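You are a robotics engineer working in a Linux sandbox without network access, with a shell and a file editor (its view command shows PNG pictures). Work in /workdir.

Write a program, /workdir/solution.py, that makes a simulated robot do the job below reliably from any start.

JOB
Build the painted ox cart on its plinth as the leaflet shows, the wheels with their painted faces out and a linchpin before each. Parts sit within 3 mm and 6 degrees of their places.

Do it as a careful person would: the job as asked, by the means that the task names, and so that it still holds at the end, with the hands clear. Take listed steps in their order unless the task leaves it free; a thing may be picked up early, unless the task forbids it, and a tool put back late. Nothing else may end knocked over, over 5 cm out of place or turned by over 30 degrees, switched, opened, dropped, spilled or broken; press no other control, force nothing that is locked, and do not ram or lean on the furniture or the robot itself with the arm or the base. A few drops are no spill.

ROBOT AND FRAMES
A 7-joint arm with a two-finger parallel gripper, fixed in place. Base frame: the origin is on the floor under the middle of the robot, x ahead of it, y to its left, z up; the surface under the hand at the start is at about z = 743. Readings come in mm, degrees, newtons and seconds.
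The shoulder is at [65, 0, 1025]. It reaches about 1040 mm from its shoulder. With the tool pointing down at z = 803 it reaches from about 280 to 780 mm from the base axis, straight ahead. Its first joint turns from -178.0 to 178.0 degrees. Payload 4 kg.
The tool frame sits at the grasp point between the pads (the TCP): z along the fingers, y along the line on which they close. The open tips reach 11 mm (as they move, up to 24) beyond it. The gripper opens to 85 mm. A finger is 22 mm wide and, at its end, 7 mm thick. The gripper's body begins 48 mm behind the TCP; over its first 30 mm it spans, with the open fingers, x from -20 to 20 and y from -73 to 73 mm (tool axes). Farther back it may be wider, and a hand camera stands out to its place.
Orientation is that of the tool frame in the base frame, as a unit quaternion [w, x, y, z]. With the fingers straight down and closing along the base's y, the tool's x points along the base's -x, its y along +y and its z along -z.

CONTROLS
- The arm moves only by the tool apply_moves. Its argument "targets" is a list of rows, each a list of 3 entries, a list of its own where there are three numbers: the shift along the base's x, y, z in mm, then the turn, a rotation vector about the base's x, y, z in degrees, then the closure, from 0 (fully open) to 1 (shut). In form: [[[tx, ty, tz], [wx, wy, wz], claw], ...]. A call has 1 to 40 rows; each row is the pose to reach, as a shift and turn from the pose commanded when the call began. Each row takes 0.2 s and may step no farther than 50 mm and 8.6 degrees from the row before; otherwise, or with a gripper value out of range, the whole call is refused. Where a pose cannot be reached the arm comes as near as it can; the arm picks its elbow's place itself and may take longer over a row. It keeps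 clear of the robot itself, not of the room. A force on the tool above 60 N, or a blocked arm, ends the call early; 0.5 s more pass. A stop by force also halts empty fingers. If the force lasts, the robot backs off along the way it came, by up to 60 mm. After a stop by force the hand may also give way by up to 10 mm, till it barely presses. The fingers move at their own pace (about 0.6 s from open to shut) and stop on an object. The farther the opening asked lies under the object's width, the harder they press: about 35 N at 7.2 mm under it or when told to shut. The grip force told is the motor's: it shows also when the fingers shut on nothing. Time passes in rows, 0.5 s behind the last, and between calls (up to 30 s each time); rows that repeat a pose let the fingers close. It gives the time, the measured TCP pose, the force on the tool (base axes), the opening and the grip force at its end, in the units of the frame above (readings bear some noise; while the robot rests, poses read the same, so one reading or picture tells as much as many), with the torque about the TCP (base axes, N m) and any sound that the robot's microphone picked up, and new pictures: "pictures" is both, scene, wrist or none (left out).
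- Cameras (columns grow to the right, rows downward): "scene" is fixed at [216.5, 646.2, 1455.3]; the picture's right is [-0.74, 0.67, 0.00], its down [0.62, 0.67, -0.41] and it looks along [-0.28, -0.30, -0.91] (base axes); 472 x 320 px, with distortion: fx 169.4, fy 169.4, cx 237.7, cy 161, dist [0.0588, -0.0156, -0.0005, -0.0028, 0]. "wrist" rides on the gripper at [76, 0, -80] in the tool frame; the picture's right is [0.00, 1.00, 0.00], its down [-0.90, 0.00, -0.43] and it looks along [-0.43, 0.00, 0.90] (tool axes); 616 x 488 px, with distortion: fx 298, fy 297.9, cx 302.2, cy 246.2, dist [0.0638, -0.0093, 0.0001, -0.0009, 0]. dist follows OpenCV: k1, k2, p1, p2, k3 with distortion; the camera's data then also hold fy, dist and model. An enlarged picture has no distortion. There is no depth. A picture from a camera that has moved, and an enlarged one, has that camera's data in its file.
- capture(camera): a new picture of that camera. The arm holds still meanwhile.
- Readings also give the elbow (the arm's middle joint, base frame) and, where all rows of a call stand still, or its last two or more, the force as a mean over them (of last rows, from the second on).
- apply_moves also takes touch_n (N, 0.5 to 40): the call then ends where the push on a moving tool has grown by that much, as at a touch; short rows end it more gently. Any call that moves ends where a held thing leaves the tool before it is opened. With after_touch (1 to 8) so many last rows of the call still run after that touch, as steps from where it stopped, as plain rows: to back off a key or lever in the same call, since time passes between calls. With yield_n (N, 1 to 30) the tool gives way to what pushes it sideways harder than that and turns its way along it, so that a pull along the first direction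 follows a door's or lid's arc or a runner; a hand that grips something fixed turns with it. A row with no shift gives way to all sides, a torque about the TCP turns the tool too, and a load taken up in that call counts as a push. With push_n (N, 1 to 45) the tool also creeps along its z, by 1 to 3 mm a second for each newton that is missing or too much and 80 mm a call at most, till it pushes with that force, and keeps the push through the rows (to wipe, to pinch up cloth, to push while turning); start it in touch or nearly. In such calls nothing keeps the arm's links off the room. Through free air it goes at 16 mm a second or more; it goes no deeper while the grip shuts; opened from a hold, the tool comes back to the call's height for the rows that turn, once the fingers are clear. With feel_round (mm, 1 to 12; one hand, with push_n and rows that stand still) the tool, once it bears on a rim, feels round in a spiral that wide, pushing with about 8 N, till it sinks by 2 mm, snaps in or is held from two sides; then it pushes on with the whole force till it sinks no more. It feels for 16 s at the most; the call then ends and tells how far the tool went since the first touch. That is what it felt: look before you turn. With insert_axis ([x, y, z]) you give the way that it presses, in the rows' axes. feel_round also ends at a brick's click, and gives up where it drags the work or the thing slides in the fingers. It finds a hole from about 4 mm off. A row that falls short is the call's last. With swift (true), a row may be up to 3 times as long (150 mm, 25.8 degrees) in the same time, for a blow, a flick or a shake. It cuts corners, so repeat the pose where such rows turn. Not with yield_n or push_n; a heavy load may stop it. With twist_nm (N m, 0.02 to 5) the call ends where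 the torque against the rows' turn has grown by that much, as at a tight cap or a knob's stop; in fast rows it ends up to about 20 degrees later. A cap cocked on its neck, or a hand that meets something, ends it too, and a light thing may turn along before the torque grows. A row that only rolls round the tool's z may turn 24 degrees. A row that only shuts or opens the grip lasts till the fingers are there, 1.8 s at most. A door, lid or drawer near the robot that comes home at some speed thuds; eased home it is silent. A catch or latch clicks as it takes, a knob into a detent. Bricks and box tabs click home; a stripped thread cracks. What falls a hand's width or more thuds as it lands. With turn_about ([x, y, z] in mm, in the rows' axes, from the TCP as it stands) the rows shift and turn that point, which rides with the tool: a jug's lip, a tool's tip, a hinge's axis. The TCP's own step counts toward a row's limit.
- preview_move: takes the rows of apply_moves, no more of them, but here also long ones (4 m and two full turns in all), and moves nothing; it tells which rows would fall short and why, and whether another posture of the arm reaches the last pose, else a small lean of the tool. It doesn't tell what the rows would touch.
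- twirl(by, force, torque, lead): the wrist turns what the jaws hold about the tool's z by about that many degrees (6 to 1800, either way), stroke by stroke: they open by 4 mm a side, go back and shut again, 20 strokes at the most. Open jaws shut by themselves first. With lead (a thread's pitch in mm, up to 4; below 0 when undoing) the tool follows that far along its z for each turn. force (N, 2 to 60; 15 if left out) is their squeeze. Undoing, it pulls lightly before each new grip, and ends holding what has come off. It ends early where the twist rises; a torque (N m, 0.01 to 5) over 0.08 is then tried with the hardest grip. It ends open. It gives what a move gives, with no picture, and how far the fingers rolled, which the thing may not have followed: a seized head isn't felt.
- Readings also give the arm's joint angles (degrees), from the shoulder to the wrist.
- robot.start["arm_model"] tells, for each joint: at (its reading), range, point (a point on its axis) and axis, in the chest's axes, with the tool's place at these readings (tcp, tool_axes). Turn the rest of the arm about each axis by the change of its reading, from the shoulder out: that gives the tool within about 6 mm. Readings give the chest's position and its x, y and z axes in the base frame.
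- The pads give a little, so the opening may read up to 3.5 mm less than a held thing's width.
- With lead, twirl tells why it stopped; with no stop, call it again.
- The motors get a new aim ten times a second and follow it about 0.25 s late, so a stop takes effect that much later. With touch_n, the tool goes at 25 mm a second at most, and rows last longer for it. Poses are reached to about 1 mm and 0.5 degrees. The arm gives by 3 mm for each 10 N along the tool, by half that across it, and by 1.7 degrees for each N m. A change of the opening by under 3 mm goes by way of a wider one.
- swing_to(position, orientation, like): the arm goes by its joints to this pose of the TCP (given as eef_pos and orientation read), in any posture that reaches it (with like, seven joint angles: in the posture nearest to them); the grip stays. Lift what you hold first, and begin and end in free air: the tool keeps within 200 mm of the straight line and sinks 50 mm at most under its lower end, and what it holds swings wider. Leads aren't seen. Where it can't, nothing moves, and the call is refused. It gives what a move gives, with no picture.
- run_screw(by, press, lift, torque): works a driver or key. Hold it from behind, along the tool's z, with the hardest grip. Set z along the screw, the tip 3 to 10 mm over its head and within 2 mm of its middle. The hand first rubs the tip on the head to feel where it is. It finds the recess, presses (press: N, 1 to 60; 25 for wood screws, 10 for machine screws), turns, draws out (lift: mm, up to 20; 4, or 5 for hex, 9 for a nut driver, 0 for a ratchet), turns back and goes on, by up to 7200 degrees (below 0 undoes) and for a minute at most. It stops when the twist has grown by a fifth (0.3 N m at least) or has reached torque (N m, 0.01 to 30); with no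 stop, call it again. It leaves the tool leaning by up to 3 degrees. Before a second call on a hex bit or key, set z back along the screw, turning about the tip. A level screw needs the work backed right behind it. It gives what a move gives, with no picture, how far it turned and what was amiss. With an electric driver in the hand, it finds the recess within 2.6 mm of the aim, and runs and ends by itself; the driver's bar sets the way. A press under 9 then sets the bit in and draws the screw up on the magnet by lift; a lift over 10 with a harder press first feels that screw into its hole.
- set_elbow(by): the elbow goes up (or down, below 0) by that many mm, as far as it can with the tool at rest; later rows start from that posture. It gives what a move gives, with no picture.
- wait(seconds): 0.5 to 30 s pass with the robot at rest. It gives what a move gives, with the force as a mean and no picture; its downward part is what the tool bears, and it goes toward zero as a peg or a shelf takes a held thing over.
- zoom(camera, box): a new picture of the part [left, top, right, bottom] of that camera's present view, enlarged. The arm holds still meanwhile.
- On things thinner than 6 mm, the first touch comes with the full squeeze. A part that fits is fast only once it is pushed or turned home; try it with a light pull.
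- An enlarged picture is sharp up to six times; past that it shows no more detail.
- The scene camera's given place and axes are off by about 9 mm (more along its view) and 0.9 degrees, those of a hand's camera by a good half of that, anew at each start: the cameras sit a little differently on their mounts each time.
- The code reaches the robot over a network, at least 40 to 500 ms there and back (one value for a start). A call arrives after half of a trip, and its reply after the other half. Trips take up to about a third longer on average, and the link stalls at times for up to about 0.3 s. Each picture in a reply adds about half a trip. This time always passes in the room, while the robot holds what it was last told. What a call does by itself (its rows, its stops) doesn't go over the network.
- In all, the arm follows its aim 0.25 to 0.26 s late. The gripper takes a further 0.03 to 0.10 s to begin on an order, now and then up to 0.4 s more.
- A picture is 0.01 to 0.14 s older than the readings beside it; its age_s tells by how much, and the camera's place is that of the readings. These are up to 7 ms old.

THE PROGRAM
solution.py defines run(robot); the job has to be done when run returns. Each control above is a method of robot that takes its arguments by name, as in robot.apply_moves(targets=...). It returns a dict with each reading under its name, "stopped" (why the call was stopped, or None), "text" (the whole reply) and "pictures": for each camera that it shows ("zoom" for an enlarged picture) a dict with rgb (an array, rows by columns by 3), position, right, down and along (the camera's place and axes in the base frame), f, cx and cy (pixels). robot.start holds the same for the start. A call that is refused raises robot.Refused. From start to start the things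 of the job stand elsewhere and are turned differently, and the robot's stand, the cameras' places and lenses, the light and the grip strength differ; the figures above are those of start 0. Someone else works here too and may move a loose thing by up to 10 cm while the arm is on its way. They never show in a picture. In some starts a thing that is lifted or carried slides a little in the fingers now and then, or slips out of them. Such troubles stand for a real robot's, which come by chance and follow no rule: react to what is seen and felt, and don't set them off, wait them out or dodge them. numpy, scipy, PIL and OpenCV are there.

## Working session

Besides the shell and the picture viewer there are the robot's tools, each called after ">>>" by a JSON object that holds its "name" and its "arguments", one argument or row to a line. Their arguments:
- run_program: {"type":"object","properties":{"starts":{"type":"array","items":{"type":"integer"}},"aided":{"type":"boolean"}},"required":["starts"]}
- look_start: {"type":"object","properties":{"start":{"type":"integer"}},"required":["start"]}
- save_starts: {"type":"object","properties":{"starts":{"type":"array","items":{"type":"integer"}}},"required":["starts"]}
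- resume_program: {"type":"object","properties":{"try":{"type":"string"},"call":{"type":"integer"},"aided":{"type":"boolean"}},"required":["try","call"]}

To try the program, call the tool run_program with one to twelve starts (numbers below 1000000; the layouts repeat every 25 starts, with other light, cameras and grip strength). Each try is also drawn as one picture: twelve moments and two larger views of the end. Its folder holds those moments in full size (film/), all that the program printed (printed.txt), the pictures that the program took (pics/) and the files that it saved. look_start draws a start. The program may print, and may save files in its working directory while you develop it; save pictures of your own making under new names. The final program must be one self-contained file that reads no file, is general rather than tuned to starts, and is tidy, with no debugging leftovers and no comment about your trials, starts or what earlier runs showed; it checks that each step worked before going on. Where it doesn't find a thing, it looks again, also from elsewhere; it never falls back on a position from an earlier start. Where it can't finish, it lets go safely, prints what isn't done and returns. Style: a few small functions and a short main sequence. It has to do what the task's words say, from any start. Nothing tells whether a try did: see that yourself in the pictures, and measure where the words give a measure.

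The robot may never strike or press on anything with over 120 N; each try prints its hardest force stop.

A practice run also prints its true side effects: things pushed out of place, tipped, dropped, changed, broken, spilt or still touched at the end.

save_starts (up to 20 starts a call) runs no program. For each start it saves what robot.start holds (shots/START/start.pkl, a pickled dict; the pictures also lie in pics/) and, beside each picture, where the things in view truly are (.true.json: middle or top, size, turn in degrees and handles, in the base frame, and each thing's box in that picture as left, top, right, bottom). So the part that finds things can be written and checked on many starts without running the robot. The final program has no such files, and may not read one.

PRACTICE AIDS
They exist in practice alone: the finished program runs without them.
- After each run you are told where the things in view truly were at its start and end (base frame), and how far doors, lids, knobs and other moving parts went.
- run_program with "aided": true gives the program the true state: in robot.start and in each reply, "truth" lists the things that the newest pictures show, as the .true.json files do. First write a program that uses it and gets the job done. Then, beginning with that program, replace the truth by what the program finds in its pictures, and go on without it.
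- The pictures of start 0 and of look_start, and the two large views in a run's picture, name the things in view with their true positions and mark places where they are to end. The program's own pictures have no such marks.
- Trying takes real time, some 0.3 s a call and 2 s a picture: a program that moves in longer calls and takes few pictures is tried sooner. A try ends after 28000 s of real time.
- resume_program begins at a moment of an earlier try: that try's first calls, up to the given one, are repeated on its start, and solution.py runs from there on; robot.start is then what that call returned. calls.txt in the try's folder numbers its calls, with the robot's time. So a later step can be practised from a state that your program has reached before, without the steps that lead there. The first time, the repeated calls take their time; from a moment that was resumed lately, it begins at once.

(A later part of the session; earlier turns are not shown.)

```bash
cd /workdir && cat src/30_vision* src/35_search*
```

```text
# ---------------------------------------------------------------- seeing

def tint(rgb):
    """Two measures of hue and a weak one of brightness, which shading changes little."""
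    total = rgb.sum(-1) + 30
    return np.stack([(rgb[..., 0] - rgb[..., 1]) / total, (rgb[..., 2] - rgb[..., 1]) / total,
                     0.1 * np.log(total)], -1)


TINTS = tint(np.array(list(PAINTS.values()), np.float32))


class Lens:
    """What is learnt about the wrist camera: its true place against the reported one, and its colour cast."""

    def __init__(self):
        self.mount, self.gains = np.eye(4), np.ones(3, np.float32)

    def balance(self, views):
        """Sets the gains so that the table has its known colour."""
        rgb = np.vstack([view.rgb[::4, ::4].reshape(-1, 3) for view in views])
        table = rgb[length(tint(rgb) - TINTS[PAINT["table"]]) < 0.08]
        self.gains = np.float32(PAINTS["table"] / np.median(table, axis=0))


class View:
    """A picture without distortion, with the things that ride with the camera and block its sight."""

    def __init__(self, picture, lens, riders=()):
        self.lens, self.riders = lens, list(riders)
        self.focal = np.array([picture["f"], picture.get("fy", picture["f"])])
        self.centre = np.array([picture["cx"], picture["cy"]])
        self.reported = pose_of(picture["position"], np.c_[picture["right"], picture["down"], picture["along"]])
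        self.rgb = np.ascontiguousarray(picture["rgb"]).astype(np.float32)
        self.size = np.array(self.rgb.shape[1::-1])
        if "dist" in picture:
            matrix, bend = np.r_[np.c_[np.diag(self.focal), self.centre], [[0, 0, 1]]], np.array(picture["dist"], float)
            plain = cv2.getOptimalNewCameraMatrix(matrix, bend, self.size.tolist(), 0)[0]
            self.rgb = cv2.undistort(self.rgb, matrix, bend, None, plain)
            self.focal, self.centre = plain.diagonal()[:2], plain[:2, 2]

    @property
    def pose(self):
        return self.reported @ self.lens.mount

    @cached_property
    def free(self):
        """A mask, at a quarter of the size, of where no rider blocks the sight."""
        pixels = np.mgrid[0:self.size[0]:4, 0:self.size[1]:4].T
        depth, _ = cast(self.riders, self.pose[:3, 3], self.rays(pixels.reshape(-1, 2)))
        return cv2.erode(np.isinf(depth).reshape(pixels.shape[:2]).astype(np.float32), np.ones((7, 7)))

    def project(self, points):
        local = put(inv(self.pose), points)
        return local[..., :2] / np.maximum(local[..., 2:], 1.0) * self.focal + self.centre

    def rays(self, pixels):
        return unit(np.c_[(pixels - self.centre) / self.focal, np.ones(len(pixels))]) @ self.pose[:3, :3].T

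    def shows(self, pixels, margin=2):
        return ((pixels > margin) & (pixels < self.size - 1 - margin)).all(-1)

    def colours(self, pixels):
        return cv2.remap(self.rgb, pixels.astype(np.float32), None, cv2.INTER_LINEAR,
                         borderMode=cv2.BORDER_REPLICATE) * self.lens.gains


def cast(things, origin, rays):
    """For rays from a point: the distance to the first thing met, and its paint."""
    depth, paint = np.full(len(rays), np.inf), np.full(len(rays), PAINT["table"])
    for thing in things:
        to_middle = thing.middle - origin
        near = np.flatnonzero(to_middle @ to_middle - (rays @ to_middle) ** 2 < thing.shape.radius ** 2)
        if len(near):
            reach, met = thing.shape.hit(put(inv(thing.pose), origin), rays[near] @ thing.pose[:3, :3])
            first = reach < depth[near]
            depth[near[first]], paint[near[first]] = reach[first], met[first]
    return depth, paint


def outline(thing, view, scene):
    """Visible points of a thing's outline, their outward directions in the picture, and the paints on both sides."""
    shape, eye = thing.shape, view.pose[:3, 3]
    sight = shape.points - put(inv(thing.pose), eye)
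    rim = np.flatnonzero((sight * shape.normal_a).sum(1) * (sight * shape.normal_b).sum(1) < 0)
    pixels = view.project(put(thing.pose, shape.points[rim]))
    rim, pixels = rim[view.shows(pixels, 4)], pixels[view.shows(pixels, 4)]
    spaced = np.unique(np.c_[pixels // 4, shape.edge_paints[rim]], axis=0, return_index=True)[1]
    rim, pixels = rim[spaced], pixels[spaced]
    points = shape.points[rim]
    normals = unit(view.project(put(thing.pose, points + 0.1 * shape.along[rim])) - pixels)[:, ::-1] * [1, -1]
    back = np.abs((sight[rim] * shape.normal_a[rim]).sum(1, keepdims=True)) * shape.normal_b[rim]
    back += np.abs((sight[rim] * shape.normal_b[rim]).sum(1, keepdims=True)) * shape.normal_a[rim]
    normals *= np.sign(((view.project(put(thing.pose, points + 0.1 * unit(back))) - pixels) * normals).sum(1))[:, None]
    scene = [thing] + [t for t in [*scene, *view.riders] if t is not thing]
    distance = length(sight[rim])
    ahead, _ = cast(scene, eye, view.rays(pixels + 0.05 * normals))
    behind, outer = cast(scene, eye, view.rays(pixels + 1.5 * normals))
    _, inner = cast(scene, eye, view.rays(pixels - 1.5 * normals))
    keep = (ahead > distance - 0.7) & (inner == shape.edge_paints[rim]) & (outer != PAINT["hand"])
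    keep &= (outer != inner) | (behind > distance + 8)
    return points[keep], normals[keep], inner[keep], outer[keep]


def match_edges(view, pixels, normals, inner, outer, span):
    """Looks along each normal for an edge between the expected paints; gives its offset and a weight."""
    steps = np.arange(-span - 3, span + 3.1, 0.5)
    line = pixels[:, None] + steps[:, None] * normals[:, None]
    rgb = sum(view.colours(line + k * normals[:, None, ::-1] * [1, -1]) for k in (-1, 0, 1)) / 3
    emphasis = np.where(inner[:, None, None] == PAINT["hole"], [0.2, 0.2, 1.3], 1.0)
    tints = tint(rgb) * emphasis
    inside, outside = (tints[:, :-10] + tints[:, 2:-8]) / 2, (tints[:, 8:-2] + tints[:, 10:]) / 2
    change = rgb[:, 7:-3] - rgb[:, 3:-7]
    strength = length(change - 0.6 * change.mean(-1, keepdims=True))
    own, expected = TINTS[inner][:, None] * emphasis, (TINTS[inner] - TINTS[outer])[:, None] * emphasis
    size = length(expected) + 0.02
    as_expected = np.clip(((inside - outside) * expected).sum(-1) / size ** 2, 0, 0.6) / 0.6
    leaves_own = np.clip((length(outside - own) - length(inside - own)) / 0.15, 0, 1)
    score = np.maximum(as_expected, 0.7 * leaves_own) + 0.3 * (inner == outer)[:, None]
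    score *= strength / (strength + 8) / (1 + (length(inside - own) / 0.2) ** 4)
    score *= 1 - 0.25 * (steps[5:-5] / span) ** 2
    before, here, after = strength[:, :-2], strength[:, 1:-1], strength[:, 2:]
    score = score[:, 1:-1] * ((here >= before) & (here > after))
    best = np.arange(len(pixels)), score.argmax(1)
    before, here, after = before[best], here[best], after[best]
    offset = steps[6:-6][best[1]] + np.clip(0.25 * (before - after) / (before - 2 * here + after - 1e-6), -0.5, 0.5)
    return offset, np.where(score[best] > 0.12, score[best], 0)


class Body:
    """Things that move as one in a fit. play is how far they may shift and turn along the axes of frame."""

    def __init__(self, things, play, frame=None):
        self.things, self.play = things, np.array(play, float)
        self.frame = motion(things[0].middle) if frame is None else frame
        self.moved, self.quality, self.seen = np.zeros(6), 0.0, 0

    def move(self, step):
        change = self.frame @ motion(step[:3], step[3:]) @ inv(self.frame)
        self.moved += step
        for thing in self.things:
            thing.pose = change @ thing.pose


def edge_terms(body, view, scene, slack):
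    """For each outline point: its sort, its miss in pixels, its weight, and how body and camera change the miss."""
    parts = [(thing, *outline(thing, view, scene)) for thing in body.things]
    points = np.vstack([put(thing.pose, local) for thing, local, *_ in parts])
    if len(points) < 5:
        return np.zeros(0, int), np.zeros(0), np.zeros(0), np.zeros((0, 6)), np.zeros((0, 6))
    normals, inner, outer = (np.concatenate([part[i] for part in parts]) for i in (2, 3, 4))
    local = put(inv(view.pose), points)
    span = np.clip(round(slack * view.focal[0] / np.median(local[:, 2])), 2, 45)
    offset, weight = match_edges(view, view.project(points), normals, inner, outer, span)
    pull = normals * view.focal / local[:, 2:]
    pull = np.c_[pull, -(pull * local[:, :2]).sum(1) / local[:, 2]]
    in_frame = pull @ view.pose[:3, :3].T @ body.frame[:3, :3]
    lever = put(inv(body.frame), points)
    sorts = 4 * inner + np.int32(np.round(heading(normals.T) / 90) % 4)
    return (sorts, offset, weight, np.c_[in_frame, np.radians(np.cross(lever, in_frame))],
            -np.c_[pull, np.radians(np.cross(local, pull))])


def fit(bodies, views, scene, slacks=(6, 3, 1.5, 0.7), mount_play=0.0):
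    """Moves the bodies (and, given play, the camera on its mount) till their outlines lie on the pictures' edges.

    Each slack is how far, in mm, one round looks for the edges. A body's quality is the share of its outline found;
    edges of a rare sort, by paint and direction, count for more.
    """
    play = np.concatenate([body.play for body in bodies] + [mount_play * np.array([5, 5, 5, 0.6, 0.6, 0.6])])
    lens, mount_moved = views[0].lens, np.zeros(6)
    for slack in slacks:
        sorts, misses, weights, rows, owners, scales = [], [], [], [], [], []
        for (i, body), view in itertools.product(enumerate(bodies), views):
            sort, miss, weight, by_body, by_mount = edge_terms(body, view, scene, slack)
            row = np.zeros((len(miss), len(play)))
            row[:, 6 * i:6 * i + 6], row[:, -6:] = by_body, by_mount
            sorts.append(sort), misses.append(miss), rows.append(row * play), owners.append(np.full(len(miss), i))
            weights.append(weight * min(1.0, 60 / (len(miss) + 1)))
            scales.append(length(by_body[:, :3]))
        sort, miss, weight, owner, scale = map(np.concatenate, (sorts, misses, weights, owners, scales))
        rows = np.vstack(rows)
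        moved = np.concatenate([body.moved for body in bodies] + [mount_moved]) / np.maximum(play, 1e-9)
        step = np.zeros(len(play))
        for share in (1, 0.7, 0.5, 0.35, 0.25, 0.2, 0.15, 0.15):
            trust = weight / (1 + ((miss - rows @ step) / np.maximum(share * slack * scale, 0.7)) ** 2) ** 2
            step = np.linalg.solve(rows.T * trust @ rows + np.eye(len(play)), rows.T @ (trust * miss) - moved)
        found = (weight > 0) & (np.abs(miss - rows @ step) < np.maximum(1.2, 0.5 * scale))
        step *= play
        for i, body in enumerate(bodies):
            body.move(step[6 * i:6 * i + 6])
            body.seen = (owner == i).sum()
            counts, hits = (np.bincount(sort[owner == i], w) for w in (None, found[owner == i]))
            body.quality = (hits / np.sqrt(counts + 4)).sum() / max((counts / np.sqrt(counts + 4)).sum(), 3)
        mount_moved += step[-6:]
        lens.mount = lens.mount @ motion(step[-6:-3], step[-3:])
    return bodies[0].quality


def resemblance(tints, paint):
    if paint == PAINT["motley"]:
        return 0.5 * (1 - resemblance(tints, PAINT["table"]))
    miss = tints - TINTS[paint]
    return np.exp(np.einsum("...i,...i", miss, miss) / -0.012)


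def spread_out(points, count):
    """The indices of so many of the points, as far apart as can be."""
    chosen, gap = [], length(points - points.mean(0))
    for _ in range(count):
        chosen.append(gap.argmax())
        gap = np.minimum(gap if len(chosen) > 1 else np.inf, length(points - points[chosen[-1]]))
    return chosen


def top_view(things):
    """For each paint, spots (x, y, height) that show from above of things on a table at z = 0, or around them."""
    corners = np.vstack([put(thing.pose, thing.shape.corners) for thing in things])
    first, last = corners.min(0)[:2] - 16, corners.max(0)[:2] + 16
    step = max(1.0, length(last - first) / 200)
    x, y = np.meshgrid(np.arange(first[0], last[0], step), np.arange(first[1], last[1], step))
    eye = np.r_[(first + last) / 2, 1e5]
    depth, paint = cast(things, eye, unit(np.c_[x.ravel(), y.ravel(), np.zeros(x.size)] - eye))
    spots = np.c_[x.ravel(), y.ravel(), 8 * np.round(np.nan_to_num(eye[2] - depth, neginf=0) / 8)]
    covered, low = np.isfinite(depth), spots[:, 2] < 130
    inset, gap, low_gap = (step * cv2.distanceTransform(np.uint8(mask).reshape(x.shape), cv2.DIST_L2, 3).ravel()
                           for mask in (covered, ~covered, ~(covered & low)))
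    usable = (inset > min(4, inset.max() / 4)) & low | (gap > 8) & (low_gap < 13)
    by_paint = {one: spots[usable & (paint == one)] for one in set(paint[usable]) - {PAINT["hole"], PAINT["motley"]}}
    return {one: own[spread_out(own[:, :2], int(min(np.sqrt(len(own)) * step, 50)) + 1)]
            for one, own in by_paint.items()}


def expectation(view, things):
    """Two maps at half the picture's size: how far off the known things are, and how well they explain its colours."""
    pixels = np.mgrid[0:view.size[0]:2, 0:view.size[1]:2].T
    coarse = pixels[::2, ::2]
    depth, paint = (cv2.resize(np.float32(one).reshape(coarse.shape[:2]), pixels.shape[1::-1], interpolation=0)
                    for one in cast(things, view.pose[:3, 3], view.rays(coarse.reshape(-1, 2))))
    tints, explained = tint(view.colours(pixels)), np.zeros_like(depth)
    for one in set(np.unique(paint).astype(int)) - {PAINT["table"]}:
        near = cv2.dilate(np.uint8(paint == one), np.ones((5, 5))) > 0
        explained[near] = np.maximum(explained[near], resemblance(tints[near], one))
    return np.minimum(depth, 1e4), explained


class Overview:
    """Maps of a square of the table: how well the pictures show a paint that is new there, at a height over a cell."""

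    def __init__(self, views, centre, half, table, known):
        self.views, self.table, self.cell = views, table, max(2.0, half / 150)
        self.expected = [expectation(view, known) for view in views]
        steps = np.arange(-half, half, self.cell)
        self.grid = np.stack(np.meshgrid(centre[0] + steps, centre[1] + steps, indexing="ij"), -1)
        self.size, self.border = len(steps), int(320 / self.cell)
        self.maps = {}

    def add_level(self, height, paints):
        points = np.dstack([self.grid, np.full((self.size, self.size), self.table + height)])
        likes, frees = [], []
        for view, maps in zip(self.views, self.expected):
            at = np.float32(view.project(points))
            depth, explained = (cv2.remap(one, at / 2, None, cv2.INTER_NEAREST) for one in maps)
            free = cv2.remap(view.free, at / 4, None, cv2.INTER_LINEAR)
            free[depth < length(points - view.pose[:3, 3]) - 30] = 0
            tints = tint(view.colours(at))
            bare = resemblance(tints, PAINT["table"])
            likes.append([free * np.maximum(bare, explained) if paint == PAINT["table"] else
                          free * np.maximum(resemblance(tints, paint) - explained, 0) * (1 - bare ** 2)
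                          for paint in paints])
            frees.append(free)
        for paint, like in zip(paints, np.swapaxes(likes, 0, 1)):
            like = like.max(0) if paint == PAINT["table"] else like.sum(0) / np.maximum(sum(frees), 1)
            self.maps[height, paint] = cv2.GaussianBlur(like + 0.1 * (1 - np.max(frees, 0)), (0, 0), 0.6)

    def scores(self, spots, yaws):
        """For each yaw: the mean, geometric over the paints, of the likeness at the spots when moved to each cell."""
        needed = {(height, paint) for paint, own in spots.items() for height in own[:, 2]}
        for level in {height for height, _ in needed - set(self.maps)}:
            self.add_level(level, [paint for height, paint in needed if height == level])
        padded = {key: np.pad(self.maps[key], self.border) for key in needed}
        total = np.zeros((len(yaws), self.size, self.size), np.float32)
        for (k, yaw), (paint, own) in itertools.product(enumerate(yaws), spots.items()):
            cells = np.int32(put(pose(rz=yaw), own) / self.cell + self.border + 0.5)
            summed = sum(padded[height, paint][i:i + self.size, j:j + self.size]
                         for (i, j, _), height in zip(cells, own[:, 2]))
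            total[k] += np.log(summed / len(own) + 0.03) * len(own) ** 0.5
        return np.exp(total / sum(len(own) ** 0.5 for own in spots.values()))

    def matches(self, things, others):
        """Free places for the things' common origin where the colours agree, the best first, each with its score."""
        yaws, near = np.arange(0, 360, 6), int(20 / self.cell)
        scores = self.scores(top_view(things), yaws)
        for other in others:
            cells = np.int32((put(other.pose, other.shape.corners)[:, :2] - self.grid[0, 0]) / self.cell)
            scores *= cv2.fillConvexPoly(np.ones_like(scores[0]), cv2.convexHull(cells[:, ::-1].copy()), 0)
        for _ in range(40):
            k, i, j = np.unravel_index(scores.argmax(), scores.shape)
            yield scores[k, i, j], pose(*self.grid[i, j], self.table, rz=yaws[k])
            scores[np.abs(wrap(yaws - yaws[k])) < 50, max(i - near, 0):i + near, max(j - near, 0):j + near] = 0


def search(kit, overview, others):
    """The best place on the table for a kit of (name, pose) among other things: its rating, and the things there."""
    found = []
    for score, place in overview.matches([Thing(*item) for item in kit], others):
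        things = [Thing(name, place @ at) for name, at in kit]
        if len(found) == 8 or any(rating ** 2 > score for rating, _ in found):
            break
        if clearance(things[0], others) > -4:
            quality = fit([Body(things, [10, 10, 0, 0, 0, 8])], overview.views, others + things, (12, 6, 3, 2))
            found.append((np.sqrt(quality * score) * (clearance(things[0], others) > -2), things))
    return max(found, key=lambda entry: entry[0], default=(0.0, []))


def faces_right(wheel, views, scene):
    """Tells whether the pictures show the wheel's painted face, which is less orange, where its pose has it."""
    ring, vote = rod([(0, 24), (0, 33), (0, 42)], pose(ry=90)), 0.0
    for view, side in itertools.product(views, (-1, 1)):
        points, eye = put(wheel.pose, ring + [6 + 6.2 * side, 0, 0]), view.pose[:3, 3]
        facing, pixels = side * unit(eye - points) @ wheel.pose[:3, 0], view.project(points)
        depth, _ = cast([*scene, *view.riders], eye, unit(points - eye))
        seen = view.shows(pixels) & (facing > 0.15) & (depth > length(points - eye) - 2)
        vote += side * (0.2 - tint(view.colours(pixels[None])[0])[seen, 0]).sum()
    return vote >= 0
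```

```bash
cd /workdir && cat src/37_locate* src/40_arm*
```

```text
SQUARE_TURNS = Rotation.create_group("O")
TUMBLING = [5, 5, 5, 10, 10, 10]


class Table:
    """The table's top: its height, and the sides of as much of it as the pictures show."""

    def __init__(self, views, height):
        spots, bare = np.insert(np.mgrid[-500:1400:10, -1000:1400:10].T * 1.0, 2, height, -1), 0
        for view in views:
            pixels = view.project(spots)
            bare += view.shows(pixels) & (resemblance(tint(view.colours(pixels)), PAINT["table"]) > 0.8)
        _, labels, stats, _ = cv2.connectedComponentsWithStats(cv2.erode(np.uint8(bare > 0), np.ones((3, 3))))
        self.spots = spots[labels == 1 + stats[1:, cv2.CC_STAT_AREA].argmax()]
        self.height, self.sides = height, ConvexHull(self.spots[:, :2]).equations

    def margin(self, points):
        """How far inside the table's edge the points are."""
        return -(points[..., :2] @ self.sides[:, :2].T + self.sides[:, 2]).max(-1)


class Evidence:
    """For each paint and pixel of a picture: how much better that paint explains it than the known things do.

    The leaflet and the room beyond the table may be of any colour.
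    """

    def __init__(self, view, known, table):
        pixels = np.mgrid[0:view.size[0]:2, 0:view.size[1]:2].T
        self.view, self.eye, tints = view, np.float32(view.pose[:3, 3]), tint(view.colours(pixels))
        depth, explained = expectation(view, known)
        rays = view.rays(pixels.reshape(-1, 2)).reshape(*depth.shape, 3)
        to_table = (self.eye[2] - table.height) / np.maximum(-rays[..., 2], 0.01)
        beyond = (table.margin(self.eye + rays * to_table[..., None]) < 0) & (depth > to_table)
        printed = expectation(view, [thing for thing in known if thing.name == "leaflet"])[0] < 1e4
        explained = np.max([explained, resemblance(tints, PAINT["table"]), beyond,
                            cv2.dilate(np.uint8(printed), np.ones((9, 9)))], 0)
        free = cv2.remap(view.free, np.float32(pixels / 4), None, cv2.INTER_LINEAR)
        self.depth = np.float32(np.minimum(depth, to_table))
        self.gains = np.float32([free * np.log((resemblance(tints, paint) + 0.08) / (explained + 0.08))
                                 for paint in PAINT.values()])

    def at(self, points, paints):
        """The gain of these paints at these points; none where they are hidden."""
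        pixels = self.view.project(points)
        column, row = np.moveaxis(np.int32(np.clip(pixels / 2 + 0.5, 0, self.view.size // 2 - 1)), -1, 0)
        seen = self.view.shows(pixels) & (self.depth[row, column] > length(points - self.eye) - 8)
        return seen * self.gains[paints, row, column]


def support(shape, middles, turns, evidence, every=1):
    """How much the pictures speak for a shape at each of many poses."""
    points, normals, paints = (one[::every] for one in shape.skin)
    axes = np.float32(np.swapaxes(turns, 1, 2))
    points, normals = points @ axes + np.float32(middles[:, None]), normals @ axes
    return sum((np.maximum(np.einsum("ijk,ijk->ij", normals, unit(one.eye - points)), 0)
                * one.at(points, paints)).mean(1) for one in evidence)


def first_guesses(shape, evidence, table, rng, count):
    """Poses that have some point of the shape where the pictures show its paint and nothing known explains it."""
    points, _, paints = shape.skin
    own, spots = rng.integers(len(points), size=(len(evidence), 60000)), []
    for one in evidence:
        pixels = rng.uniform(0, one.view.size - 1, (60000, 2))
        reach = one.depth[tuple(np.int32(pixels / 2).T[::-1])] - rng.exponential(25, 60000)
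        spots.append(one.eye + one.view.rays(pixels) * reach[:, None])
    own, spots = own.ravel(), np.vstack(spots)
    merit = sum(one.at(spots, paints[own]) for one in evidence) + rng.gumbel(size=len(own)) * 0.7
    best = np.argsort(-merit * (spots[:, 2] > table))[:count]
    yaws = Rotation.from_rotvec(rng.uniform(0, 7, (count, 1)) * [0, 0, 1])
    tilts = Rotation.from_rotvec(rng.normal(size=(count, 3)) * rng.choice([0.02, 0.6], (count, 1)))
    turns = tilts * yaws * SQUARE_TURNS[rng.integers(24, size=count)]
    return spots[best] - turns.apply(points[own[best]]), turns.as_matrix()


def climb(shape, middles, turns, evidence, table, rng, scales, every):
    """Nudges many poses at random by these scales in turn, and keeps each nudge that the pictures favour."""
    hull = shape.corners[ConvexHull(shape.corners).vertices] - shape.middle
    scores = np.full(len(middles), -np.inf)
    for scale in (0, *scales):
        nudge = rng.normal(size=(len(middles), 6)) * scale * (rng.random((len(middles), 6)) < 0.5)
        new_turns = turns @ Rotation.from_rotvec(nudge[:, 3:] / length(np.cross(np.eye(3), shape.high - shape.middle))
                                                 ).as_matrix()
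        new_middles = middles + nudge[:, :3]
        new_middles[:, 2] = np.maximum(new_middles[:, 2], table - (new_turns[:, 2] @ hull.T).min(1))
        new_scores = support(shape, new_middles, new_turns, evidence, every)
        better = new_scores > scores
        middles[better], turns[better], scores[better] = new_middles[better], new_turns[better], new_scores[better]
    order = np.argsort(-scores)
    return middles[order], turns[order], scores[order]


def distinct(shape, middles, turns, count):
    """The first so many poses that differ from each other by some mm at least."""
    marks, chosen = box(*zip(shape.low - shape.middle, shape.high - shape.middle)) @ np.swapaxes(turns, 1, 2), []
    marks += middles[:, None]
    for i in range(len(marks)):
        if len(chosen) < count and (length(marks[chosen] - marks[i]).max(1) > 10).all():
            chosen.append(i)
    return [pose_of(middles[i] - turns[i] @ shape.middle, turns[i]) for i in chosen]


def rolled_up(name, at):
    """The same pose, but that a round part is rolled about its axis to a set side up."""
    up = at[2, :3]
    rolls = {"wheel": pose(rx=heading([up[2], -up[1]])), "linchpin": pose(rz=heading(-up))}
    return at @ rolls.get(name, pose())


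def laid_flat(name, at, table, within):
    """The nearest pose with one of a part's axes upright, and on the table if it is within so far of it."""
    part = Thing(name, rolled_up(name, at))
    k = np.abs(part.pose[2, :3]).argmax()
    axis = part.pose[:3, k] * np.sign(part.pose[2, k])
    turn = unit(np.cross(axis, [0, 0, 1])) * np.degrees(np.arccos(min(axis[2], 1)))
    part.pose = motion(turn=turn, about=part.middle) @ part.pose
    sink = table - lowest([part])
    return raised(part.pose, sink) if sink > -within else part.pose


def flips(shape):
    """The square turns about a shape's middle after which it fills about the same box."""
    half = shape.high - shape.middle
    return [motion(turn=turn.as_rotvec(degrees=True), about=shape.middle) for turn in SQUARE_TURNS
            if np.abs(turn.apply(half)) @ unit(half) > 0.9 * shape.radius]


def likely_poses(shape, evidence, table, hints):
    """Some poses that the colours speak for, the best first, and how much they speak for that one."""
    rng, size = np.random.default_rng(len(evidence)), shape.radius ** 0.5
    middles, turns = first_guesses(shape, evidence, table, rng, 1500)
    middles, turns, _ = climb(shape, middles, turns, evidence, table, rng, [1.5 * size] * 12, 3)
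    middles, turns, _ = climb(shape, middles[:300], turns[:300], evidence, table, rng, np.linspace(size, 2, 40), 2)
    poses = np.array([at @ flip for at in distinct(shape, middles, turns, 8) for flip in flips(shape)] + hints)
    middles, turns, scores = climb(shape, poses[:, :3] @ np.r_[shape.middle, 1], poses[:, :3, :3], evidence, table, rng,
                                   np.geomspace(0.6 * size, 1, 70), 1)
    return distinct(shape, middles, turns, 10), scores[0]


def locate(name, views, known, table, hints):
    """Finds a part however it lies among known things, trying the hinted poses too: gives a rating and its pose."""
    shape, evidence, table = SHAPES[name], [Evidence(view, known, table) for view in views], table.height
    starts, best_colour = likely_poses(shape, evidence, table, hints)

    def attempt(start, play, bonus):
        part = Thing(name, start)
        quality = fit([Body([part], play)], views, known, (6, 3, 1.5, 1))
        colour = support(shape, part.middle[None], part.pose[None, :3, :3], evidence)[0]
        share = np.clip(colour / max(best_colour, 0.03 * len(views)), 0.01, 1)
        return quality * share ** 0.5 + bonus, rolled_up(name, part.pose)

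    found = sorted((attempt(start, TUMBLING, 0) for start in starts + hints), key=lambda entry: -entry[0])
    for flat in ([laid_flat(name, at, table, 4) for _, at in found[1:6]]
                 + [laid_flat(name, found[0][1] @ flip, table, 9) for flip in flips(shape)]):
        on_table = lowest([Thing(name, flat)]) < table + 0.1
        found.append(attempt(flat, [5, 5, 0 if on_table else 5, 0, 0, 10], 0.04 + 0.06 * on_table))
    return max(found, key=lambda entry: entry[0])


# ---------------------------------------------------------------- the arm

class Setback(Exception):
    """A step did not go as planned."""


class Slip(Setback):
    """What was held has left the fingers."""


@lru_cache(4096)
def facing_down(yaw, pitch=0.0):
    """The tool's axes with its x toward yaw; a pitch swings the fingers toward that side."""
    return pose(rz=yaw) @ pose(rx=180) @ pose(ry=pitch)


class Arm:
    """The robot's controls in terms of poses, and a model of the arm with its elbow up."""

    def __init__(self, robot):
        self.robot, self.reading, self.closure = robot, robot.start, 0.0
        self.aim, model = self.pose, robot.start["arm_model"]
        points = np.array(model["point"])
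        self.shoulder = np.r_[points[0, :2], points[1, 2]] + robot.start["chest position"]
        self.links = length(np.array([points[3] - points[1], points[5] - points[3], model["tcp"] - points[5]]))
        self.limits = np.array(model["range"], float) + [8, -8]
        self.limits[3] = 19, self.limits[3, 1] + 4

    @property
    def pose(self):
        turn = Rotation.from_quat(np.roll(self.reading["orientation"], -1))
        return pose_of(self.reading["eef_pos"], turn.as_matrix())

    @property
    def width(self):
        return self.reading["gripper_width"]

    def joints(self, tool):
        upper, fore, hand = self.links
        wrist = tool[:3, 3] - hand * tool[:3, 2] - self.shoulder
        bend = np.arccos(np.clip((wrist @ wrist - upper ** 2 - fore ** 2) / (2 * upper * fore), -1, 1))
        lean = np.arctan2(length(wrist[:2]), wrist[2]) - np.arctan2(fore * np.sin(bend), upper + fore * np.cos(bend))
        rest = (pose(ry=np.degrees(lean + bend), rz=heading(wrist)).T @ tool)[:3, :3]
        roll = wrap(2 * heading(rest[:2, 2])) / 2
        rest = pose(rz=-roll)[:3, :3] @ rest
        return np.array([heading(wrist), np.degrees(lean), 0, np.degrees(bend), -roll,
                         heading(rest[[2, 0], 2]), wrap(heading(rest[1, [1, 0]] * [-1, 1]))])

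    def tool_at(self, joints):
        at = pose(*self.shoulder)
        for roll, bend, link in zip(joints[0:6:2] * [1, -1, -1], joints[1::2], self.links):
            at = at @ pose(ry=bend, rz=roll) @ pose(z=link)
        return at @ pose(rz=180 - joints[6])

    def reaches(self, tool):
        joints, wrist = self.joints(tool), put(tool, [0, 0, -self.links[2]]) - self.shoulder
        return ((joints > self.limits[:, 0]) & (joints < self.limits[:, 1])).all() and length(wrist[:2]) > 200

    def call(self, control, aim, **arguments):
        """Runs a control that is to end at the pose aim; tells why it stopped early, if it did."""
        self.reading = getattr(self.robot, control)(**arguments)
        stop, line = self.reading["stopped"], (aim - self.aim)[:3, 3]
        if stop and "row's line" in stop:
            aim = part_way(self.aim, aim, np.clip(line @ (self.pose - self.aim)[:3, 3] / (line @ line + 1e-9), 0, 1))
        elif stop or length((aim - self.pose)[:3, 3]) > 15 or length(turn_between(aim, self.pose)) > 5:
            aim = self.pose
        self.aim = aim
        if stop and "left the tool" in stop:
            raise Slip("a part slipped out of the fingers")
        return stop

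    def follow(self, tools, **options):
        rows = [[(tool - self.aim)[:3, 3].tolist(), turn_between(self.aim, tool).tolist(), self.closure]
                for tool in tools]
        return self.call("apply_moves", tools[-1], targets=rows, **options)

    def move(self, tool, step=20.0, **options):
        """Goes straight to a pose in rows of about step mm; tells why it stopped early, if it did."""
        count = max(length((tool - self.aim)[:3, 3]) / step, length(turn_between(self.aim, tool)) / 5)
        return self.follow(between(self.aim, tool, min(int(count) + 2, 41))[1:], **options) if count > 0.01 else None

    def go(self, *tools, step=20.0):
        """Goes straight from pose to pose through free air."""
        for tool in tools:
            if self.move(tool, step):
                raise Setback(f"a move was stopped: {self.reading['stopped']}")

    def probe(self, tool, step=3.0, force=4.0):
        """Goes slowly toward a pose; tells whether it touched something first."""
        return bool(self.move(tool, step, touch_n=force))

    def feel_for_hole(self, way):
        """Pushes lightly one way and feels round until what is held sinks in."""
        self.follow([self.aim] * 2, push_n=2.5, feel_round=3, insert_axis=way.tolist())

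    def swing(self, tool):
        """Goes to a pose by the joints, in legs that stay near their chords; in rows where a swing is refused."""
        start, end = np.array(self.reading["joint angles"]), self.joints(tool)
        stops = np.linspace(start, end, int(length((end - start) * [1, 0.7, 0.7, 0.7, 0.6, 0.6, 0.4]) / 70) + 2)
        for first, last in zip(stops, stops[1:]):
            via = self.tool_at(last)
            turn = np.roll(Rotation.from_matrix(via[:3, :3]).as_quat(), 1)
            try:
                self.call("swing_to", via, position=via[:3, 3].tolist(), orientation=turn.tolist(), like=last.tolist())
            except self.robot.Refused:
                path = [self.tool_at(joints) for joints in np.linspace(first, last, 40)]
                self.follow(path if length(last - first) > 60 else path[1::2])
            if self.reading["stopped"]:
                raise Setback(f"a swing was stopped: {self.reading['stopped']}")

    def grip(self, width):
        closure = float(np.clip(1 - width / 85, 0, 1))
        if closure != self.closure:
            self.closure = closure
            self.follow([self.aim] * 2)

    def shifted_to(self, tool, point):
        """The aim that, with no turn, brings a point of the tool's frame where it would be at a pose."""
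        return pose_of(put(tool, point) - self.pose[:3, :3] @ point, self.aim[:3, :3])
```

```bash
cd /workdir && cat src/50_bench*
```

```text
# ---------------------------------------------------------------- the bench

TABLE = 743.5
CAMERA = pose_of([77, 0, -82], np.c_[[0, 1, 0], [-0.9023, 0, -0.431], [-0.431, 0, 0.9023]])
MAST = Thing("mast", pose())

# How far things may shift and turn in a fit.
SLIDING = [5, 5, 0, 0, 0, 3]
SEATED = [0.5, 0.5, 0, 0, 0, 0.7]
SETTLING = [1.5, 1.5, 1.5, 1, 1, 2]
GRIPPED = [0.8, 0.4, 0.8, 0.7, 3, 0.7]
SKEWED = [3, 1.5, 3, 4, 4, 1.5]


def aimed(point, yaw, pitch, distance):
    """The tool's pose that has the camera look at a point from a distance."""
    camera = facing_down(yaw, pitch) @ CAMERA
    camera[:3, 3] = point - distance * camera[:3, 2]
    return camera @ inv(CAMERA)


class Held:
    """A part in the fingers: where it sat in the tool's frame when they shut, and how it has slid since."""

    def __init__(self, part, anchor, width, play, targets):
        self.part, self.anchor, self.width, self.play = part, anchor, width, np.array(play)
        self.at, self.slid, self.hints = anchor, np.zeros(6), [part.pose]
        self.targets, self.setbacks = targets, 0

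    def track(self, view, scene, guesses=()):
        """Fits the part to a picture: as it was gripped, slid down between the pads, and as otherwise guessed."""
        tool, rider = view.riders[0].pose, view.riders[1]
        downward = tool @ pose(z=tip_reach(self.width) - 6, ry=heading(-tool[2, [2, 0]]))
        sideways, _, down, _, pivot, _ = np.eye(6)

        def attempt(slid, handicap, loose=6):
            rider.pose = tool @ self.anchor
            body = Body([rider], self.play + loose * down, downward)
            body.move(slid)
            quality = fit([body], [view], scene, (4, 2, 1, 0.7))
            return quality - handicap - max(-body.moved[2] - 1, 0) / 15, body.moved, inv(tool) @ rider.pose

        results = [attempt(self.slid * (1 - down), 0.03 * (self.slid[2] > 3), 0)]
        results += [attempt(guess, 0.02) for guess in (self.slid, *guesses)]
        results += [attempt(self.slid + by * down, 0.04 + by / 200) for by in (5, 10, 15, 21)]
        if max(quality for quality, *_ in results) < 0.5:
            jolts = [7 * sideways, 12 * pivot, 24 * pivot]
            results += [attempt(self.slid + side * jolt, 0.2) for jolt in jolts for side in (1, -1)]
        quality, slid, at = max(results, key=lambda result: result[0])
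        if quality > 0.3:
            self.slid, self.at = slid, at
        rider.pose = tool @ self.at


class Bench:
    """What is known of the things: they stand in groups that slide as one. The plinth's group is the cart."""

    def __init__(self, robot):
        self.arm, self.lens = Arm(robot), Lens()
        self.table, self.groups, self.area = TABLE, [], None
        self.held, self.doubted, self.mounted, self.drawn = None, {}, {}, np.zeros(3)

    @property
    def things(self):
        return [thing for group in self.groups for thing in group]

    @property
    def cart(self):
        return next(group for group in self.groups if group[0].name == "plinth")

    @property
    def held_pose(self):
        return self.arm.pose @ self.held.at

    def group_of(self, thing):
        return next(group for group in self.groups if thing in group)

    def besides(self, things):
        return [thing for thing in self.things if thing not in things]

    def take_out(self, part):
        self.mounted.pop(part, None)
        self.groups = [[thing for thing in group if thing is not part] for group in self.groups if group != [part]]

    def mount(self, part, step, at):
        """Counts a part to the cart, and a step as done."""
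        self.take_out(part)
        self.cart.append(part)
        self.mounted[part], part.pose = step, at

    def doubt(self, thing, hints=()):
        """Notes that a thing has to be found again; a part may have left its group, and may be at the hinted poses."""
        if thing.name in PARTS:
            self.take_out(thing)
            self.groups.append([thing])
        self.doubted[thing] = [thing.pose, *hints]

    def release(self, at):
        """Notes that the held part has left the hand, perhaps for this pose."""
        held, self.held = self.held, None
        held.part.pose = at
        self.doubt(held.part, held.hints)

    def free_spot(self):
        """A spot at a handy distance, among the places where things stood at the start, that is far from them now."""
        spots = np.mgrid[-200:900:20, -600:900:20].reshape(2, -1).T
        spots = spots[(spots @ self.area[:, :2].T + self.area[:, 2] < -60).all(1)]
        taken = np.vstack([put(thing.pose, thing.shape.sparse)[:, :2] for thing in self.things])
        room = cKDTree(taken).query(spots)[0]
        far = np.abs(length(spots - self.arm.shoulder[:2]) - 520)
        return np.r_[spots[np.argmax(np.minimum(room, 180) - far ** 2 / 600)], self.table]

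    def load(self, tool):
        """The hand and what it holds, with the tool at a pose."""
        hand = Thing("hand", tool, hand_shape(max(round(self.arm.width), 0)))
        return [hand, Thing(self.held.part.name, tool @ self.held.at)] if self.held else [hand]

    def look(self):
        if self.held and self.arm.width < 1.2:
            raise Slip("the fingers are empty")
        return View(self.arm.robot.capture(camera="wrist")["pictures"]["wrist"], self.lens, self.load(self.arm.pose))

    # Moving about.

    @property
    def ceiling(self):
        """A height over everything on the table but the leaflet."""
        things = [thing for thing in self.things if thing.name != "leaflet"]
        return (highest(things) if things else TABLE + 150) + (70 if self.doubted else 20)

    def overhead(self, tool, height):
        """The pose above this one where nothing of the load is under a height, moved into reach if need be."""
        tool = raised(tool, max(height - lowest(self.load(tool)), 0))
        outward = unit((tool[:3, 3] - self.arm.shoulder) * [1, 1, 0])
        shifted = (motion(outward * by) @ tool for size in range(0, 200, 10) for by in (-size, size))
        return next(filter(self.arm.reaches, shifted), tool)

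    def way_up(self, tool, height):
        """Two poses that take the load over a height: straight up as far as the arm reaches, then the rest."""
        top = self.overhead(tool, height)
        straight = (raised(tool, by) for by in np.arange(top[2, 3] - tool[2, 3], 0, -10))
        return next(filter(self.arm.reaches, straight), tool), top

    def is_clear(self, tools, gap):
        return all(clearance(rider, [MAST, *self.things], gap) >= gap for tool in tools for rider in self.load(tool))

    def travel(self, goal):
        """Goes to a pose over the tops of the things on the table."""
        arm, ceiling = self.arm, self.ceiling
        for extra in (0, 20, 45, 80, 130, 200):
            (bend, up), (drop, over) = self.way_up(arm.aim, ceiling + extra), self.way_up(goal, ceiling + extra)
            swept = [arm.tool_at(joints) for joints in np.linspace(arm.joints(up), arm.joints(over), 14)]
            if (min(lowest(self.load(tool)) for tool in swept) > ceiling - 5 and self.is_clear(swept[1:-1], 15)
                    and self.is_clear(between(bend, up, 4)[1:] + between(over, drop, 4) + between(drop, goal, 5), 2)):
                arm.go(bend, up)
                arm.swing(over)
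                return arm.go(drop, goal)
        raise Setback("there is no clear way for the hand")

    def views_from(self, tools):
        views = []
        for tool in filter(self.arm.reaches, tools):
            try:
                self.travel(tool)
                views.append(self.look())
            except Slip:
                raise
            except Setback as setback:
                print(f"A view is left out: {setback}.")
        return views

    # Finding things.

    def wide_views(self, azimuths=(78, 50, 22, -6, -34), radius=560):
        spots = [put(pose(*self.arm.shoulder[:2], rz=azimuth), [radius, 0, TABLE]) for azimuth in azimuths]
        return self.views_from([aimed(spot, azimuth, 25.5, 490) for spot, azimuth in zip(spots, azimuths)])

    def close_views(self, point, yaws, pitch, distance):
        """Views of a point from some sides; the tool's pitch is changed where the arm would not reach."""
        azimuth, tools = heading(point - self.arm.shoulder), []
        for yaw in yaws:
            stances = (aimed(point, azimuth + yaw * share, pitch + more, distance)
                       for share, more in itertools.product((1, 0.6), (0, 15, -15, 30, -30, 45)))
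            tools += itertools.islice(filter(self.arm.reaches, stances), 1)
        return self.views_from(tools)

    def find_kits(self, views):
        """Places every kit anew; gives the names of those that were not seen."""
        self.groups, missing = [], []
        for kits in (KITS, SMALL_KITS):
            overview = Overview(views, (420, 150), 700, TABLE, self.things)
            for kit in kits:
                rating, things = search(kit, overview, self.things)
                if rating > 0.25:
                    self.groups.append(things)
                elif kit[0][0] != "tin":
                    missing.append(kit[0][0])
        return missing

    def calibrate(self, views, slacks):
        bodies = [Body(group, [5, 5, 1, 0, 0, 2]) for group in self.groups if group[0].name not in ("tin", "leaflet")]
        fit(bodies, views, self.things, slacks, mount_play=1.0)

    def survey(self):
        """Finds everything on the table, and learns how the camera sits on its mount."""
        views = self.wide_views()
        self.lens.balance(views)
        self.find_kits(views)
        if any(group[0].name == "plinth" for group in self.groups):
            point = self.cart[0].middle - [0, 0, 27]
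            views += self.close_views(point, (90, 0, -90), 0, 270) + self.close_views(point, (-90,), 45, 280)
        self.calibrate(views, (14, 8, 4, 2, 1))
        if self.find_kits(views):
            views += self.wide_views((-20, 8, 36, 64, 88), 450)
            if missing := self.find_kits(views):
                raise Setback(f"these were not found: {', '.join(missing)}")
        self.calibrate(views, (3, 1.5, 1))
        self.table = np.median([lowest(group) for group in self.groups if group[0].name in KINDS])
        self.area = ConvexHull(np.vstack([put(t.pose, t.shape.corners)[:, :2] for t in self.things])).equations
        for group in self.groups:
            self.settle(group, views)

    def settle(self, group, views):
        """Sets a group that was just found on the table's top, and a wheel in its rest the right way round."""
        sink = motion([0, 0, self.table - lowest(group)])
        for thing in group:
            thing.pose = sink @ thing.pose
        if group[-1].name == "wheel":
            self.check_faces(group[-1], views + self.close_views(group[-1].middle, (60, -60), -10, 280))

    def check_faces(self, wheel, views):
        if not faces_right(wheel, views, self.things):
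            wheel.pose = wheel.pose @ pose(12, rz=180)

    def find_group(self, group):
        """Searches for a group round its last place, then on the whole table."""
        kit, others = [(thing.name, inv(group[0].pose) @ thing.pose) for thing in group], self.besides(group)
        around, rating = np.r_[group[0].middle[:2], self.table], 0
        if views := self.close_views(around, (0, 50), 20, 400):
            rating, found = search(kit, Overview(views, around, 280, self.table, others), others)
        if rating < 0.4:
            views += self.wide_views()
            rating, found = search(kit, Overview(views, (420, 150), 700, self.table, others), others)
        if rating < 0.3:
            raise Setback(f"the {group[0].name} was not found")
        for thing, twin in zip(group, found):
            thing.pose = twin.pose
        self.settle(group, views)

    def find_part(self, part, hints):
        """Searches for a part round its last place, then more widely and from lower down, and checks it from near."""
        around, known, views = np.r_[part.middle[:2], self.table + 30], self.besides([part]), []
        searches = [partial(self.close_views, around, (0, 75, -75), 10, 350), self.wide_views,
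                    partial(self.close_views, around, (45, 135, -135, -45), -25, 380)]
        for more_views in searches:
            views += more_views()
            rating, part.pose = locate(part.name, views, known, self.table, hints) if views else (0, part.pose)
            if rating > 0.3 and (near := self.close_views(part.middle, (-85, 0, 85), -5, 250)):
                rating, part.pose = locate(part.name, near, known, self.table, [part.pose, *hints])
                if rating > 0.45:
                    return self.check_faces(part, near) if part.name == "wheel" else None
            part.pose = hints[0]
        raise Setback(f"the {part.name} was not found")

    def clear_doubts(self):
        """Finds the doubted things again, the parts last."""
        for thing in sorted(self.doubted, key=lambda thing: thing.name in PARTS):
            print(f"Looking for the {thing.name}.")
            if thing.name in PARTS:
                self.find_part(thing, self.doubted[thing])
            else:
                self.find_group(self.group_of(thing))
            del self.doubted[thing]

    def trial_fit(self, group, view):
        """A body of copies of a group's things, fitted to a picture; if they fit badly, from farther off too."""
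        trials = []
        for slacks in ((6, 3, 1.5, 0.7), (24, 12, 6, 3, 1.5, 0.7)):
            trials.append(Body([Thing(thing.name, thing.pose) for thing in group], np.multiply(SLIDING, slacks[0] / 6)))
            if fit(trials[-1:], [view], self.besides(group) + trials[-1].things, slacks) > 0.75:
                break
        return trials[-1] if trials[-1].quality > trials[0].quality + 0.08 and trials[-1].seen > 80 else trials[0]

    def track(self, group, views):
        """Fits a group to the pictures; tells whether the last of them has it there, or shows too little of it."""
        trial = self.trial_fit(group, views[-1])
        if trial.quality < 0.35:
            return trial.seen < 20
        change = trial.things[0].pose @ inv(group[0].pose)
        if length(trial.moved[:2]) > 1.5:
            del views[:-1]
        for thing in group:
            thing.pose = change @ thing.pose
        if views[1:]:
            fit([Body(group, SLIDING)], views, self.things, (2, 1))
        return True

    def watch(self, thing, views):
        """Adds a picture to the views, and fits what is held and a thing with its group to it."""
        views.append(self.look())
        if self.held:
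            self.held.track(views[-1], self.things)
        if thing:
            group = self.group_of(thing)
            if not self.track(group, views):
                self.miss(group[0])
            if thing is not group[0]:
                body = Body([thing], SEATED)
                if fit([body], views[-2:], self.things, (1.5, 1, 0.7)) < 0.25 and body.seen > 30:
                    self.miss(group[0] if thing in self.mounted else thing)

    def check_around(self, thing, view):
        """Makes sure that the groups near a thing are still there."""
        for group in self.groups:
            if thing not in group and group[0].name != "leaflet" and clearance(thing, group, 150) < 150:
                trial = self.trial_fit(group, view)
                if trial.quality < 0.25 and trial.seen > 50 or length(trial.moved[:2]) > 8:
                    self.miss(group[0])

    def miss(self, thing):
        self.doubt(thing)
        raise Setback(f"the {thing.name} is not where it was")
```

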